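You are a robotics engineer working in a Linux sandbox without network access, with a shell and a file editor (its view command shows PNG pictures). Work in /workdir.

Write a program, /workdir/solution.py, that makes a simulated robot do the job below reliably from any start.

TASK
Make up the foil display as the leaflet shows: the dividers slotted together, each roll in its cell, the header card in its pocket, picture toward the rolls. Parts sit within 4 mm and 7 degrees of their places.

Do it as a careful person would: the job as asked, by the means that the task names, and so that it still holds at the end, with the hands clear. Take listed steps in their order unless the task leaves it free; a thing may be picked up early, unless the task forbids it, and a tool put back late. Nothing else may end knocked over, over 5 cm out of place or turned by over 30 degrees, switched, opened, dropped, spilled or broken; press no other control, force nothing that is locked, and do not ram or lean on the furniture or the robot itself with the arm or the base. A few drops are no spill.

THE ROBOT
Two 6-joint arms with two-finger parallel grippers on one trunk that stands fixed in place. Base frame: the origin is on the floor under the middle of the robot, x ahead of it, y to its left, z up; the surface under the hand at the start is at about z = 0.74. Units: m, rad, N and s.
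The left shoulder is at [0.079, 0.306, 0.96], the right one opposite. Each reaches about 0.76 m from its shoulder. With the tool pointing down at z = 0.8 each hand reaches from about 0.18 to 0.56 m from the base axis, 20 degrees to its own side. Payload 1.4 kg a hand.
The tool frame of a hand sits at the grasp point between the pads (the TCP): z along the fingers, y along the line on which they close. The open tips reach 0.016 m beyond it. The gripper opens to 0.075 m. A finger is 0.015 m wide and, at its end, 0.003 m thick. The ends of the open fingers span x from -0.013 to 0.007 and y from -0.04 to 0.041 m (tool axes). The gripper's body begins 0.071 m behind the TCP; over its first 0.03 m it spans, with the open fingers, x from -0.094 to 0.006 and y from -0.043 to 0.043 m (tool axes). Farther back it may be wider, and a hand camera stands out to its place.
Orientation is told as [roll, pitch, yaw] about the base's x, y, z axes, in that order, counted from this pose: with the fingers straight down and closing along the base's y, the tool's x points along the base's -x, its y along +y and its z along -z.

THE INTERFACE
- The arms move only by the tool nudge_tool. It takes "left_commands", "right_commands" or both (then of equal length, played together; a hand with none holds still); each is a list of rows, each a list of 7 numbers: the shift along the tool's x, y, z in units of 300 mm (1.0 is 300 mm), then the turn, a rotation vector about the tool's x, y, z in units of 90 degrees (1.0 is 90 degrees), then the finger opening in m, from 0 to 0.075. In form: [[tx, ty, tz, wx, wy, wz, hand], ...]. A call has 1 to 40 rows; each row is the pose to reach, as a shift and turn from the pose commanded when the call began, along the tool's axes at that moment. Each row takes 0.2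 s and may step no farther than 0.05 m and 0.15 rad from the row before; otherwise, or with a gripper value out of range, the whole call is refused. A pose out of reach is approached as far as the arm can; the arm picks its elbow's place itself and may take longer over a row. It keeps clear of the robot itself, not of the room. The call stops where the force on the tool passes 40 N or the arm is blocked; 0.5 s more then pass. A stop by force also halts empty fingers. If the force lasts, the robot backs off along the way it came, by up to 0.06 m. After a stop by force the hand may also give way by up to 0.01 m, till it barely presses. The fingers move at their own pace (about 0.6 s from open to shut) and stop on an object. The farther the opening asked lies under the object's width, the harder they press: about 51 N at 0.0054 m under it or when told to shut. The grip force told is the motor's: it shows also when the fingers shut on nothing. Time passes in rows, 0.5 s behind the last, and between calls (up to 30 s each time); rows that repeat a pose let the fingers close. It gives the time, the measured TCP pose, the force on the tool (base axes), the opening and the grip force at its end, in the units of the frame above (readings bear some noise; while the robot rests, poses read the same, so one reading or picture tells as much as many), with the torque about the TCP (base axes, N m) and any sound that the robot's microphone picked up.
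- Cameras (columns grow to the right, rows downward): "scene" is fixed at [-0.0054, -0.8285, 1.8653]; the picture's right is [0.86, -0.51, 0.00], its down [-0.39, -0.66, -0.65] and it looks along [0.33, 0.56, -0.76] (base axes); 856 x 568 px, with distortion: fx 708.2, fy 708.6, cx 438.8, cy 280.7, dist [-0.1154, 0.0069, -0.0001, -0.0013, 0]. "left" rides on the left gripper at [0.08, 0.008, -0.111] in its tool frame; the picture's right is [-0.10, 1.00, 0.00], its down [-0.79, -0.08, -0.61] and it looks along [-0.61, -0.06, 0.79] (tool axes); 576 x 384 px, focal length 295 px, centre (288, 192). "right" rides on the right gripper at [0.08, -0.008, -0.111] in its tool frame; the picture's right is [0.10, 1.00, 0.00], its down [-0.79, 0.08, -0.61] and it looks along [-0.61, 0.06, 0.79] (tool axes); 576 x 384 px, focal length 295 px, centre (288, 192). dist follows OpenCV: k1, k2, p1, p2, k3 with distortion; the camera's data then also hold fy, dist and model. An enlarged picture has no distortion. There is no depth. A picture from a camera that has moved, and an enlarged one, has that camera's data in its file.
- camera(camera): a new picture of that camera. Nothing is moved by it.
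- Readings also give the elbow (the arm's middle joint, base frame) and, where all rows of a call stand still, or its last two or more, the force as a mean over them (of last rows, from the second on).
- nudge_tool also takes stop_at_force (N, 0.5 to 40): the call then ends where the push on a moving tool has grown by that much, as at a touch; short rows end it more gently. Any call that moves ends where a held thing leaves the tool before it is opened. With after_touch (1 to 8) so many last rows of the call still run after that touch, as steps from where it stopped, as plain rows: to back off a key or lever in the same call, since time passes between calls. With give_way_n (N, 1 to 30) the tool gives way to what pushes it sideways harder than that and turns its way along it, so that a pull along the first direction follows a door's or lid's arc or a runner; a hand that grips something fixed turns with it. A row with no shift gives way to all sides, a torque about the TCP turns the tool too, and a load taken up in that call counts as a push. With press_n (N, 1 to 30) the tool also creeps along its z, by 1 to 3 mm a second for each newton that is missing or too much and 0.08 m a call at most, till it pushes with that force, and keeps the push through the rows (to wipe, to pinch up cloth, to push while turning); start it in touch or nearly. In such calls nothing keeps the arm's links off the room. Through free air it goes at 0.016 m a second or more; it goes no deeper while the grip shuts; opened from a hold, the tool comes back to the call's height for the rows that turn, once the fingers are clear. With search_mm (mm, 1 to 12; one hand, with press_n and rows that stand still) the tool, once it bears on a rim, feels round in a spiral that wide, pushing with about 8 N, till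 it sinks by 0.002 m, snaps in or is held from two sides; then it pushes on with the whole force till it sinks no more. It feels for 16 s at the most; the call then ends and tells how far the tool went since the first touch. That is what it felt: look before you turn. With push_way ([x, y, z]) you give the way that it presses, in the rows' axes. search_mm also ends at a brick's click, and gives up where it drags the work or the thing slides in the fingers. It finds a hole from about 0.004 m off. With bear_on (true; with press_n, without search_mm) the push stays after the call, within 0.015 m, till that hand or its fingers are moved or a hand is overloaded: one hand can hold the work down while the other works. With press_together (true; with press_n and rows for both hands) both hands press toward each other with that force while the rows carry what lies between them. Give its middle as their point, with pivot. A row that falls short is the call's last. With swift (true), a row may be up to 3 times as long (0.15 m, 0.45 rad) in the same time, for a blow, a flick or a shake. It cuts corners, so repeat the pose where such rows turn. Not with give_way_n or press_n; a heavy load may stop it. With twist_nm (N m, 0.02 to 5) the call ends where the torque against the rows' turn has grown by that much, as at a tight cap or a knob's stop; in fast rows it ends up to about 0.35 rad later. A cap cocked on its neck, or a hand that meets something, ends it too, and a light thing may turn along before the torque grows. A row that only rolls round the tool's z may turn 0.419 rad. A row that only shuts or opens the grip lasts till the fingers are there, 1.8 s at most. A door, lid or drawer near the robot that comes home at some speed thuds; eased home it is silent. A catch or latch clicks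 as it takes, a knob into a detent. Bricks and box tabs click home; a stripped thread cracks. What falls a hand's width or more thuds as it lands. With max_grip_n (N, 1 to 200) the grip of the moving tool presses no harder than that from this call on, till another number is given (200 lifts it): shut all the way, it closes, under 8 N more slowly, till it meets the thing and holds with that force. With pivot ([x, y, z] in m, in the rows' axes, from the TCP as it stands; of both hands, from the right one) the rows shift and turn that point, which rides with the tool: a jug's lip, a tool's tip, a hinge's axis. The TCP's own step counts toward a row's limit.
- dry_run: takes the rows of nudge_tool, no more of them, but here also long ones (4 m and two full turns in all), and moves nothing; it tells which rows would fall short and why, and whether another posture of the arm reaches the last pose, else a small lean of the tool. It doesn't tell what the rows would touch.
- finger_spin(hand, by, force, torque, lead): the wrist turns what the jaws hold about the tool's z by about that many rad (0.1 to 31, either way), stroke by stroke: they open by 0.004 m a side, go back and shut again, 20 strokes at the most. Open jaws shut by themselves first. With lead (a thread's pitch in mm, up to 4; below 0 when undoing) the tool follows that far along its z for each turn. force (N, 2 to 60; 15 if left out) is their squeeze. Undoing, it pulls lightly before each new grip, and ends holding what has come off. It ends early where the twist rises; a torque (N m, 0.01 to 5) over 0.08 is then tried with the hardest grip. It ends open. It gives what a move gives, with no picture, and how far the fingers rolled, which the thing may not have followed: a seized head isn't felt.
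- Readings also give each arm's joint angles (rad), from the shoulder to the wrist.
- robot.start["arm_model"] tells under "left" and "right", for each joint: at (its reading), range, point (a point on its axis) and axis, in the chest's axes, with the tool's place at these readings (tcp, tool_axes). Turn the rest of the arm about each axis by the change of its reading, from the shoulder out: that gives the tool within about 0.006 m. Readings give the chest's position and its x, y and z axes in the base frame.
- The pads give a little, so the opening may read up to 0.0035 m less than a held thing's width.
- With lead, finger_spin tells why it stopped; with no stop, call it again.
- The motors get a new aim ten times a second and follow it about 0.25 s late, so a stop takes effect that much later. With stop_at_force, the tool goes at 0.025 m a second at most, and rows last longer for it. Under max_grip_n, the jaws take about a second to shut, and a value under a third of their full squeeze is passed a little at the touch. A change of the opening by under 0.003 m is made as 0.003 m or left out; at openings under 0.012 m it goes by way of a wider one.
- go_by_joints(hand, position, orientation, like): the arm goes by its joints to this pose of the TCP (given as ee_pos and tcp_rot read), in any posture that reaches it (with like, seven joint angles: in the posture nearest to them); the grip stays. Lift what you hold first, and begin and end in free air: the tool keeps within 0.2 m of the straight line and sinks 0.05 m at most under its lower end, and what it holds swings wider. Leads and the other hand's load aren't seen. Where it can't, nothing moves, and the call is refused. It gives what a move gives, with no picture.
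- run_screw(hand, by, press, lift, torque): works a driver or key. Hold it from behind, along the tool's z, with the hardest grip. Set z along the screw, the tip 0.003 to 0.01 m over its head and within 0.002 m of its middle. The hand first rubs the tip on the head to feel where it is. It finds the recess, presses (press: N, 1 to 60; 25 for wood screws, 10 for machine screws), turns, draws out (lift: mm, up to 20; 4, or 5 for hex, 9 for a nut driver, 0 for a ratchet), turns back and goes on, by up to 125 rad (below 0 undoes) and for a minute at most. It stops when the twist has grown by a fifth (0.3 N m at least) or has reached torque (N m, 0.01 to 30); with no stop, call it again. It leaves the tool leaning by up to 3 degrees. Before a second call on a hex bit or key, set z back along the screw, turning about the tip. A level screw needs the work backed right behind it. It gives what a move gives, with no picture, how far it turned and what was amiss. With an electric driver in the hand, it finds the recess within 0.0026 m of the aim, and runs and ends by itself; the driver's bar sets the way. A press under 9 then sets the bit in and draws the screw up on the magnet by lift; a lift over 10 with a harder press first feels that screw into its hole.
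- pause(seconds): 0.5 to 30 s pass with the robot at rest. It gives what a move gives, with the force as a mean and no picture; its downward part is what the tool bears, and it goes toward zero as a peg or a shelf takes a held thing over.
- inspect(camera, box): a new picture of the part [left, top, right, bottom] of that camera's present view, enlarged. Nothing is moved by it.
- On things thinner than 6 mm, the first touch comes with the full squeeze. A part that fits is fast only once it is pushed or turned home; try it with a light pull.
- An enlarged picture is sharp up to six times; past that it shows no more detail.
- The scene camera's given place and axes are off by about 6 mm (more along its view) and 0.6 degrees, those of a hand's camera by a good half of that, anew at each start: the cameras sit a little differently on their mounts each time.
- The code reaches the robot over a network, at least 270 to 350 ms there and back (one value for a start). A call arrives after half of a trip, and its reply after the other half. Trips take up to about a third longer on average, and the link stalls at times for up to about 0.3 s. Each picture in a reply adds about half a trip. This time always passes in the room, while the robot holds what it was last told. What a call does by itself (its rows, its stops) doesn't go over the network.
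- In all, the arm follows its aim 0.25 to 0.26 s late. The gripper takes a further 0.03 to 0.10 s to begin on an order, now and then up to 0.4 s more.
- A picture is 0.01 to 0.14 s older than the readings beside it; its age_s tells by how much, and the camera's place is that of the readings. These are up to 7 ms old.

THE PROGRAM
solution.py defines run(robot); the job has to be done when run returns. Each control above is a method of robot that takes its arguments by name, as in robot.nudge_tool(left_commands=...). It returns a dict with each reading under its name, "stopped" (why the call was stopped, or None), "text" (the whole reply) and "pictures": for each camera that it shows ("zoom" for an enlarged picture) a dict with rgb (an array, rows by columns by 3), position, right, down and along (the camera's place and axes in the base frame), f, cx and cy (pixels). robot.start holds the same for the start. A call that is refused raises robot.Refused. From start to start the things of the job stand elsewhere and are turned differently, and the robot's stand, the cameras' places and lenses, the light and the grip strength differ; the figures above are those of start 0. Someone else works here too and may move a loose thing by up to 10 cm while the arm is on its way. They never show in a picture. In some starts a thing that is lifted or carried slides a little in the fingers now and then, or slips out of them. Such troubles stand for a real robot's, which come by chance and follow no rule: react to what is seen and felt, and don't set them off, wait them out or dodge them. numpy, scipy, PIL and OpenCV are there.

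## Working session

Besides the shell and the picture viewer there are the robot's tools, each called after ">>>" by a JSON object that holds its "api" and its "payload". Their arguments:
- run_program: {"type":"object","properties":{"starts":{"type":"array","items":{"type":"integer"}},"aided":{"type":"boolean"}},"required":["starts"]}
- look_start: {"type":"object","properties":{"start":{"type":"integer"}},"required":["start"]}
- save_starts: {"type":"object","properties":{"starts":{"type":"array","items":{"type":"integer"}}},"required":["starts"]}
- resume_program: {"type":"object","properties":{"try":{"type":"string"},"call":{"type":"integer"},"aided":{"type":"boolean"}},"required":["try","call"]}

Start 0 reads:
clock: 0.0
left_ee_pos: [0.2985, 0.3945, 0.9822]
left_tcp_rot: [0.004, 0.012, 0.009]
left_ft_force: [1.0, 0.7, -0.4]
left_ft_torque: [-0.02, 0.0, 0.0]
left_opening: 0.075
left_grasp_force: 0.2
left_joint angles: [-0.319, 0.108, 0.0, 1.705, 1.34, 1.578, -0.311]
left_elbow: [0.106, 0.3149, 1.222]
right_ee_pos: [0.3152, -0.2392, 0.9624]
right_tcp_rot: [0.007, -0.007, 0.011]
right_ft_force: [-0.4, -0.4, -0.6]
right_ft_torque: [0.01, 0.03, 0.0]
right_opening: 0.075
right_grasp_force: 0.1
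right_joint angles: [0.199, 0.12, 0.0, 1.766, 1.246, 1.566, 0.188]
right_elbow: [0.1111, -0.29, 1.2221]
chest position: [0.0001, -0.0, 0.9599]
chest axes: [[1.0, 0.0, 0.0], [0.0, 1.0, 0.0], [0.0, 0.0, 1.0]]
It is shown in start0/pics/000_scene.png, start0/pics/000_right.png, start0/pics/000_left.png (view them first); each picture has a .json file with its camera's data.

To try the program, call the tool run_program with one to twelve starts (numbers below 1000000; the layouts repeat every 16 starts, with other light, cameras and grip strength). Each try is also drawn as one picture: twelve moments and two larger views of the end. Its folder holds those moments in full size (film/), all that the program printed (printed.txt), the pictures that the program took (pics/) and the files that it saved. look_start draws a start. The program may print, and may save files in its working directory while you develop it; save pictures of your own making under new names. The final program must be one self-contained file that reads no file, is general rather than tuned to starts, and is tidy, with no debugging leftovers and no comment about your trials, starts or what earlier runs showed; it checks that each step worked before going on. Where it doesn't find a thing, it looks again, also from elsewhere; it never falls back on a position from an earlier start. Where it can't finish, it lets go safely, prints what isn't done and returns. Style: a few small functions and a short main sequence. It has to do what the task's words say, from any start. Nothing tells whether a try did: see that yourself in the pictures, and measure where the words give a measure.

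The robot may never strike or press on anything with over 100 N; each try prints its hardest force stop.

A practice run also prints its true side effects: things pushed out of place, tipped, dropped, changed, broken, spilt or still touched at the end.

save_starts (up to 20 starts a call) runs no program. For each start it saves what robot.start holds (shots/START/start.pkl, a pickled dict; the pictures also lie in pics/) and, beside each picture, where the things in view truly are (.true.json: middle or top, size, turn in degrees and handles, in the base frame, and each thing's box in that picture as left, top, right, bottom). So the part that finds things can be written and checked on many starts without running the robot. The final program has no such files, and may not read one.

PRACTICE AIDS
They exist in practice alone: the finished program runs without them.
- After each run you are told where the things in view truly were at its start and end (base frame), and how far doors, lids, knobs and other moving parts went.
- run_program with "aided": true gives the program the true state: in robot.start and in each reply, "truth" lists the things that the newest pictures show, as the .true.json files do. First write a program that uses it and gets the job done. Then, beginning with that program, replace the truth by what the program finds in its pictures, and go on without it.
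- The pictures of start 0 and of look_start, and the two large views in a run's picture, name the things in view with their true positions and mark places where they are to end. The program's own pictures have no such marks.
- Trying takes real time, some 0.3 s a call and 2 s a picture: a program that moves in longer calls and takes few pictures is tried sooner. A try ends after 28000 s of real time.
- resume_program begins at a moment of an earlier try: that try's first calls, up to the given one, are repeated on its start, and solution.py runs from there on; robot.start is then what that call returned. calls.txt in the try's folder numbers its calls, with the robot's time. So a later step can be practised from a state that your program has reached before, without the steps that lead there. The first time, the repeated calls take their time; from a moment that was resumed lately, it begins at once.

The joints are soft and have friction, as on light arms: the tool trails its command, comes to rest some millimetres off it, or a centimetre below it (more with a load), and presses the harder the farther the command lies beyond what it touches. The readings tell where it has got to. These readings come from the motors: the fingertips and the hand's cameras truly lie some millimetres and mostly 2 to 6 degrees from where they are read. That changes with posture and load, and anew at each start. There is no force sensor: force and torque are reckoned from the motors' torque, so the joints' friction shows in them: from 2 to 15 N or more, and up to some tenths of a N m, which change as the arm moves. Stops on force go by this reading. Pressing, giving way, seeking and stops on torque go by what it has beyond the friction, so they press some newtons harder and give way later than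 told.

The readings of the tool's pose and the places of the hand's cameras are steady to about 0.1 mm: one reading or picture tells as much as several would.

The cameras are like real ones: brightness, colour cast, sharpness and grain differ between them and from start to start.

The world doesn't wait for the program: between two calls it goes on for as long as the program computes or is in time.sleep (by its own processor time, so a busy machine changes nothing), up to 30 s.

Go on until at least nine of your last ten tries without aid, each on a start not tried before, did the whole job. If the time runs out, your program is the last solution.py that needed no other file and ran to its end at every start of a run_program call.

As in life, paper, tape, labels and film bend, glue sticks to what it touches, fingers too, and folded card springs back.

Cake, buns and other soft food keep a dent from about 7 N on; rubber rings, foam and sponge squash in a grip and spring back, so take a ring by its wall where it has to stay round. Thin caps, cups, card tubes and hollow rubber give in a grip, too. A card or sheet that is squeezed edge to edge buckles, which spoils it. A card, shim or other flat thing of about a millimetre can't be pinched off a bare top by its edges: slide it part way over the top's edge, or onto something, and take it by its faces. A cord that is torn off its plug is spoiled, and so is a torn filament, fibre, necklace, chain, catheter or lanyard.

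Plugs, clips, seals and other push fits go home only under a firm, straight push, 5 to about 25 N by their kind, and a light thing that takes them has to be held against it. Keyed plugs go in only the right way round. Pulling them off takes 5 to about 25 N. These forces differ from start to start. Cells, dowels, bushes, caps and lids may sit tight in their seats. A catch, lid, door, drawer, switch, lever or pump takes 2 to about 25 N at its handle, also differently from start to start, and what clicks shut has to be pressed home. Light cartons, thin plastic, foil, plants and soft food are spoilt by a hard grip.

```bash
cd /workdir; ls -laR . | head -50; cat start0/pics/*.json; nproc; free -g; python3 -V
```

```text
.:
total 16
drwxr-xr-x  4 agent agent 4096 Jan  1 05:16 .
drwxr-xr-x 22 root  root  4096 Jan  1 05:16 ..
drwxr-xr-x  2 agent agent 4096 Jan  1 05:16 pics
drwxr-xr-x  3 agent agent 4096 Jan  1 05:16 start0

./pics:
total 8
drwxr-xr-x 2 agent agent 4096 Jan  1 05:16 .
drwxr-xr-x 4 agent agent 4096 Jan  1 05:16 ..

./start0:
total 12
drwxr-xr-x 3 agent agent 4096 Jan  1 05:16 .
drwxr-xr-x 4 agent agent 4096 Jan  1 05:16 ..
drwxr-xr-x 2 agent agent 4096 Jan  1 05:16 pics

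./start0/pics:
total 1300
drwxr-xr-x 2 agent agent   4096 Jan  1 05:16 .
drwxr-xr-x 3 agent agent   4096 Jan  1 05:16 ..
-rw-r--r-- 1 agent agent    197 Jan  1  1970 000_left.json
-rw-r--r-- 1 agent agent 314788 Jan  1  1970 000_left.png
-rw-r--r-- 1 agent agent    199 Jan  1  1970 000_right.json
-rw-r--r-- 1 agent agent 353673 Jan  1  1970 000_right.png
-rw-r--r-- 1 agent agent    278 Jan  1  1970 000_scene.json
-rw-r--r-- 1 agent agent 638808 Jan  1  1970 000_scene.png
{"position": [0.2201, 0.4003, 1.0939], "right": [0.0895, 0.996, 0.0034], "down": [0.7956, -0.0734, 0.6013], "along": [0.5991, -0.0512, -0.799], "f": 294.9, "cx": 288.0, "cy": 192.0, "age_s": 0.029}{"position": [0.2338, -0.2488, 1.0721], "right": [-0.1083, 0.9941, 0.0071], "down": [0.7825, 0.0809, 0.6173], "along": [0.6131, 0.0724, -0.7867], "f": 294.9, "cx": 288.0, "cy": 192.0, "age_s": 0.051}{"position": [-0.0054, -0.8285, 1.8653], "right": [0.8618, -0.5073, 0.0], "down": [-0.387, -0.6574, -0.6466], "along": [0.328, 0.5572, -0.7628], "f": 708.2, "cx": 438.8, "cy": 280.7, "fy": 708.6, "dist": [-0.1154, 0.0069, -0.0001, -0.0013, 0], "model": "radial", "age_s": 0.037}2
               total        used        free      shared  buff/cache   available
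Mem:               3           0           3           0           0           3
Swap:              0           0           0
Python 3.13.15
```

View /workdir/start0/pics/000_scene.png

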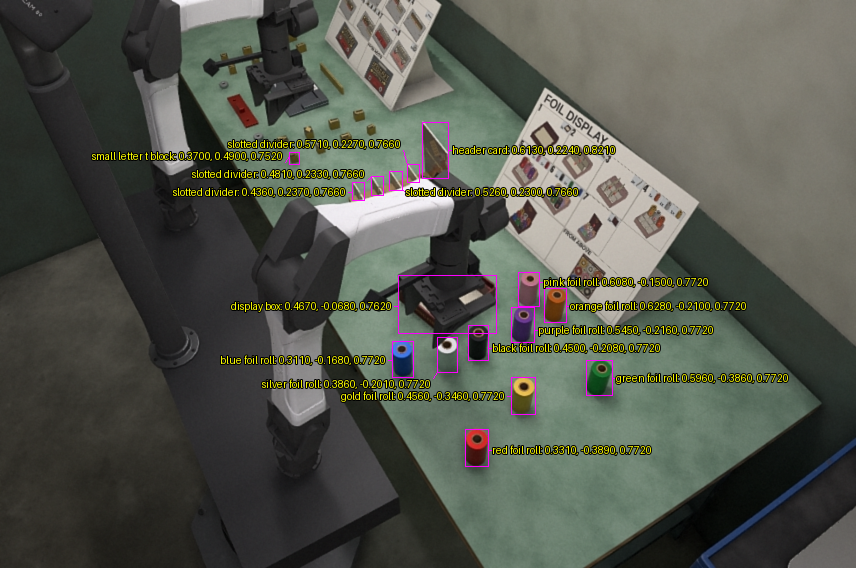

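View /workdir/start0/pics/000_left.png

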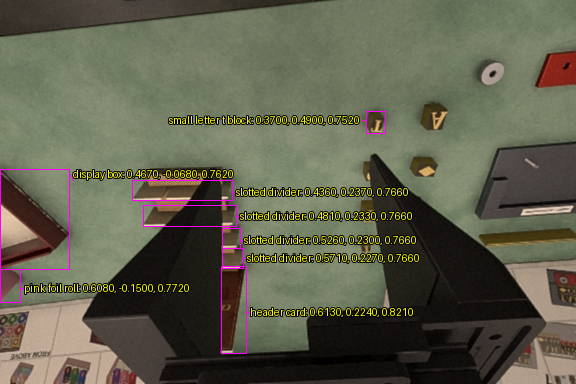

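View /workdir/start0/pics/000_right.png

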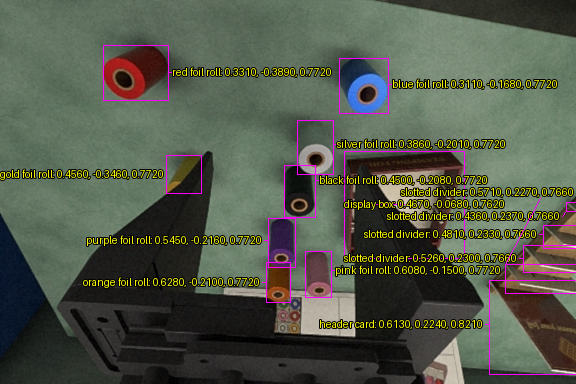

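>>> {"api": "save_starts", "payload": {"starts": [0,1,2,3,4,5,6,7,8,9,10,11,12,13,14,15]}}

```text
shots/0: start.pkl, pics/000_scene.true.json, pics/000_right.true.json, pics/000_left.true.json
shots/1: start.pkl, pics/000_scene.true.json, pics/000_right.true.json, pics/000_left.true.json
shots/2: start.pkl, pics/000_scene.true.json, pics/000_right.true.json, pics/000_left.true.json
shots/3: start.pkl, pics/000_scene.true.json, pics/000_right.true.json, pics/000_left.true.json
shots/4: start.pkl, pics/000_scene.true.json, pics/000_right.true.json, pics/000_left.true.json
shots/5: start.pkl, pics/000_scene.true.json, pics/000_right.true.json, pics/000_left.true.json
shots/6: start.pkl, pics/000_scene.true.json, pics/000_right.true.json, pics/000_left.true.json
shots/7: start.pkl, pics/000_scene.true.json, pics/000_right.true.json, pics/000_left.true.json
shots/8: start.pkl, pics/000_scene.true.json, pics/000_right.true.json, pics/000_left.true.json
shots/9: start.pkl, pics/000_scene.true.json, pics/000_right.true.json, pics/000_left.true.json
shots/10: start.pkl, pics/000_scene.true.json, pics/000_right.true.json, pics/000_left.true.json
shots/11: start.pkl, pics/000_scene.true.json, pics/000_right.true.json, pics/000_left.true.json
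shots/12: start.pkl, pics/000_scene.true.json, pics/000_right.true.json, pics/000_left.true.json
shots/13: start.pkl, pics/000_scene.true.json, pics/000_right.true.json, pics/000_left.true.json
shots/14: start.pkl, pics/000_scene.true.json, pics/000_right.true.json, pics/000_left.true.json
shots/15: start.pkl, pics/000_scene.true.json, pics/000_right.true.json, pics/000_left.true.json
```

>>> {"api": "look_start", "payload": {"start": 1}}

```text
clock: 0.0
left_ee_pos: [0.2697, 0.0437, 0.9892]
left_tcp_rot: [-0.01, 0.0, -0.01]
left_ft_force: [-0.4, 0.6, 0.3]
left_ft_torque: [-0.03, 0.0, 0.02]
left_opening: 0.0751
left_grasp_force: 0.0
left_joint angles: [0.789, 0.339, 0.0, 1.391, 1.403, 1.564, 0.778]
left_elbow: [0.136, 0.224, 1.2091]
right_ee_pos: [0.2995, -0.2581, 1.0228]
right_tcp_rot: [0.009, -0.005, 0.008]
right_ft_force: [-0.2, -0.2, -0.6]
right_ft_torque: [0.05, -0.01, -0.01]
right_opening: 0.0751
right_grasp_force: 0.1
right_joint angles: [0.143, 0.059, 0.0, 1.593, 1.482, 1.564, 0.134]
right_elbow: [0.095, -0.295, 1.2241]
chest position: [0.0001, 0.0001, 0.9602]
chest axes: [[1.0, 0.0, 0.0], [0.0, 1.0, 0.0], [0.0, 0.0, 1.0]]
pictures: runs/002_start1/pics/000_scene.png, runs/002_start1/pics/000_right.png, runs/002_start1/pics/000_left.png
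```

```bash
cd /workdir; ls -R shots/0; cat shots/0/pics/000_scene.true.json; echo; python3 -c "
import pickle
s=pickle.load(open('shots/0/start.pkl','rb'))
for k,v in s.items():
    if k=='pictures':
        for c,p in v.items(): print(c,{a:(b.shape if a=='rgb' else b) for a,b in p.items()})
    else: print(k,v)
"; pip list 2>/dev/null
```

```text
shots/0:
pics
start.pkl

shots/0/pics:
000_left.json
000_left.png
000_left.true.json
000_right.json
000_right.png
000_right.true.json
000_scene.json
000_scene.png
000_scene.true.json
{"time_s": 0.0, "things": [{"name": "display box", "centre": [0.467, -0.068, 0.762], "size": [0.133, 0.142, 0.044], "yaw": -76.0, "tilt": 0, "foot_top_z": [0.74, 0.784], "box": [398, 275, 496, 333]}, {"name": "slotted divider", "centre": [0.436, 0.237, 0.766], "size": [0.124, 0.003, 0.04], "yaw": -94.0, "tilt": 0, "foot_top_z": [0.746, 0.786], "box": [352, 182, 364, 200]}, {"name": "slotted divider", "centre": [0.481, 0.233, 0.766], "size": [0.124, 0.003, 0.04], "yaw": -94.0, "tilt": 0, "foot_top_z": [0.746, 0.786], "box": [371, 176, 383, 195]}, {"name": "slotted divider", "centre": [0.526, 0.23, 0.766], "size": [0.124, 0.003, 0.04], "yaw": -94.0, "tilt": 180, "foot_top_z": [0.746, 0.786], "box": [389, 171, 402, 190]}, {"name": "slotted divider", "centre": [0.571, 0.227, 0.766], "size": [0.124, 0.003, 0.04], "yaw": -94.0, "tilt": 180, "foot_top_z": [0.746, 0.786], "box": [407, 164, 419, 182]}, {"name": "header card", "centre": [0.613, 0.224, 0.821], "size": [0.123, 0.003, 0.15], "yaw": -94.0, "tilt": 2, "foot_top_z": [0.746, 0.896], "box": [422, 122, 448, 178]}, {"name": "gold foil roll", "centre": [0.456, -0.346, 0.772], "size": [0.037, 0.037, 0.064], "yaw": -104.0, "tilt": 0, "foot_top_z": [0.74, 0.804], "box": [511, 377, 535, 414]}, {"name":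 "silver foil roll", "centre": [0.386, -0.201, 0.772], "size": [0.037, 0.037, 0.064], "yaw": -101.0, "tilt": 0, "foot_top_z": [0.74, 0.804], "box": [437, 337, 457, 372]}, {"name": "orange foil roll", "centre": [0.628, -0.21, 0.772], "size": [0.037, 0.037, 0.064], "yaw": -84.0, "tilt": 0, "foot_top_z": [0.74, 0.804], "box": [544, 288, 566, 322]}, {"name": "red foil roll", "centre": [0.331, -0.389, 0.772], "size": [0.037, 0.037, 0.064], "yaw": -82.0, "tilt": 0, "foot_top_z": [0.74, 0.804], "box": [465, 429, 488, 466]}, {"name": "pink foil roll", "centre": [0.608, -0.15, 0.772], "size": [0.037, 0.037, 0.064], "yaw": -75.0, "tilt": 0, "foot_top_z": [0.74, 0.804], "box": [518, 272, 539, 306]}, {"name": "purple foil roll", "centre": [0.545, -0.216, 0.772], "size": [0.037, 0.037, 0.064], "yaw": -58.0, "tilt": 0, "foot_top_z": [0.74, 0.804], "box": [511, 307, 534, 342]}, {"name": "blue foil roll", "centre": [0.311, -0.168, 0.772], "size": [0.037, 0.037, 0.064], "yaw": -101.0, "tilt": 0, "foot_top_z": [0.74, 0.804], "box": [392, 341, 413, 377]}, {"name": "green foil roll", "centre": [0.596, -0.386, 0.772], "size": [0.037, 0.037, 0.064], "yaw": -122.0, "tilt": 0, "foot_top_z": [0.74, 0.804], "box": [586, 360, 612, 395]}, {"name": "black foil roll", "centre": [0.45, -0.208, 0.772], "size": [0.037, 0.037, 0.064], "yaw": -118.0, "tilt": 0, "foot_top_z": [0.74, 0.804], "box": [468, 325, 488, 360]}, {"name": "small letter t block", "centre": [0.37, 0.49, 0.752], "size": [0.014, 0.019, 0.023], "yaw": -98.0, "tilt": 0, "foot_top_z": [0.74, 0.763], "box": [289, 152, 299, 164]}]}
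stopped None
text clock: 0.0
left_ee_pos: [0.2985, 0.3945, 0.9822]
left_tcp_rot: [0.004, 0.012, 0.009]
left_ft_force: [1.0, 0.7, -0.4]
left_ft_torque: [-0.02, 0.0, 0.0]
left_opening: 0.075
left_grasp_force: 0.2
left_joint angles: [-0.319, 0.108, 0.0, 1.705, 1.34, 1.578, -0.311]
left_elbow: [0.106, 0.3149, 1.222]
right_ee_pos: [0.3152, -0.2392, 0.9624]
right_tcp_rot: [0.007, -0.007, 0.011]
right_ft_force: [-0.4, -0.4, -0.6]
right_ft_torque: [0.01, 0.03, 0.0]
right_opening: 0.075
right_grasp_force: 0.1
right_joint angles: [0.199, 0.12, 0.0, 1.766, 1.246, 1.566, 0.188]
right_elbow: [0.1111, -0.29, 1.2221]
chest position: [0.0001, -0.0, 0.9599]
chest axes: [[1.0, 0.0, 0.0], [0.0, 1.0, 0.0], [0.0, 0.0, 1.0]]
clock 0.0
left_ee_pos [0.2985, 0.3945, 0.9822]
left_tcp_rot [0.004, 0.012, 0.009]
left_ft_force [1.0, 0.7, -0.4]
left_ft_torque [-0.02, 0.0, 0.0]
left_opening 0.075
left_grasp_force 0.2
left_joint angles [-0.319, 0.108, 0.0, 1.705, 1.34, 1.578, -0.311]
left_elbow [0.106, 0.3149, 1.222]
right_ee_pos [0.3152, -0.2392, 0.9624]
right_tcp_rot [0.007, -0.007, 0.011]
right_ft_force [-0.4, -0.4, -0.6]
right_ft_torque [0.01, 0.03, 0.0]
right_opening 0.075
right_grasp_force 0.1
right_joint angles [0.199, 0.12, 0.0, 1.766, 1.246, 1.566, 0.188]
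right_elbow [0.1111, -0.29, 1.2221]
chest position [0.0001, -0.0, 0.9599]
chest axes [[1.0, 0.0, 0.0], [0.0, 1.0, 0.0], [0.0, 0.0, 1.0]]
scene {'position': array([-0.0054, -0.8285,  1.8653]), 'right': array([ 0.8618, -0.5073,  0.    ]), 'down': array([-0.387 , -0.6574, -0.6466]), 'along': array([ 0.328 ,  0.5572, -0.7628]), 'f': 708.2, 'cx': 438.8, 'cy': 280.7, 'fy': 708.6, 'dist': array([-1.154e-01,  6.900e-03, -1.000e-04, -1.300e-03,  0.000e+00]), 'model': 'radial', 'age_s': 0.037, 'rgb': (568, 856, 3)}
right {'position': array([ 0.2338, -0.2488,  1.0721]), 'right': array([-0.1083,  0.9941,  0.0071]), 'down': array([0.7825, 0.0809, 0.6173]), 'along': array([ 0.6131,  0.0724, -0.7867]), 'f': 294.9, 'cx': 288.0, 'cy': 192.0, 'age_s': 0.051, 'rgb': (384, 576, 3)}
left {'position': array([0.2201, 0.4003, 1.0939]), 'right': array([0.0895, 0.996 , 0.0034]), 'down': array([ 0.7956, -0.0734,  0.6013]), 'along': array([ 0.5991, -0.0512, -0.799 ]), 'f': 294.9, 'cx': 288.0, 'cy': 192.0, 'age_s': 0.029, 'rgb': (384, 576, 3)}
arm_model {'left': {'at': [-0.31922, 0.10769, 0.0, 1.70501, 1.33954, 1.5783, -0.31119], 'range': [[-2.58309, 3.01942], [-1.53589, 2.05949], [0.0, 0.0], [0.03491, 3.05433], [-1.53589, 1.53589], [0.03491, 3.10669], [-2.05949, 2.05949]], 'point': [[0.06, 0.3, -0.0409], [0.079, 0.3063, 0.0], [0.079, 0.3063, 0.0], [0.1059, 0.3152, 0.2625], [0.3454, 0.3943, 0.2621], [0.3822, 0.4065, 0.1877], [0.3442, 0.3942, 0.1528]], 'axis': [[0.0, 0.0, -1.0], [-0.3138, 0.9495, 0.0], [0.0, 0.0, 0.0], [-0.3138, 0.9495, 0.0], [-0.3138, 0.9495, 0.0], [0.9494, 0.3138, -0.0106], [0.0124, -0.0038, 0.9999]], 'slides': [False, False, False, False, False, False, False], 'tcp': [0.2986, 0.3944, 0.0223], 'tool_axes': [[-0.9999, -0.0081, 0.0124], [-0.008, 1.0, 0.0039], [-0.0124, 0.0038, -0.9999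]]}, 'right': {'at': [0.19914, 0.12095, 0.0, 1.76592, 1.24704, 1.56521, 0.18815], 'range': [[-2.58309, 3.01942], [-1.53589, 2.05949], [0.0, 0.0], [0.03491, 3.05433], [-1.53589, 1.53589], [0.03491, 3.10669], [-2.05949, 2.05949]], 'point': [[0.06, -0.3, -0.0409], [0.0796, -0.296, 0.0], [0.0796, -0.296, 0.0], [0.1108, -0.2897, 0.2621], [0.3574, -0.24, 0.243], [0.3966, -0.2321, 0.1693], [0.3581, -0.2396, 0.1337]], 'axis': [[0.0, 0.0, 1.0], [-0.1979, 0.9802, 0.0], [0.0, 0.0, 0.0], [-0.1979, 0.9802, 0.0], [-0.1979, 0.9802, 0.0], [-0.9802, -0.1978, -0.0078], [0.0065, 0.007, -1.0]], 'slides': [False, False, False, False, False, False, False], 'tcp': [0.315, -0.2392, 0.0024], 'tool_axes': [[-0.9999, -0.0109, -0.0066], [-0.011, 0.9999, 0.007], [0.0065, 0.007, -1.0]]}}
```

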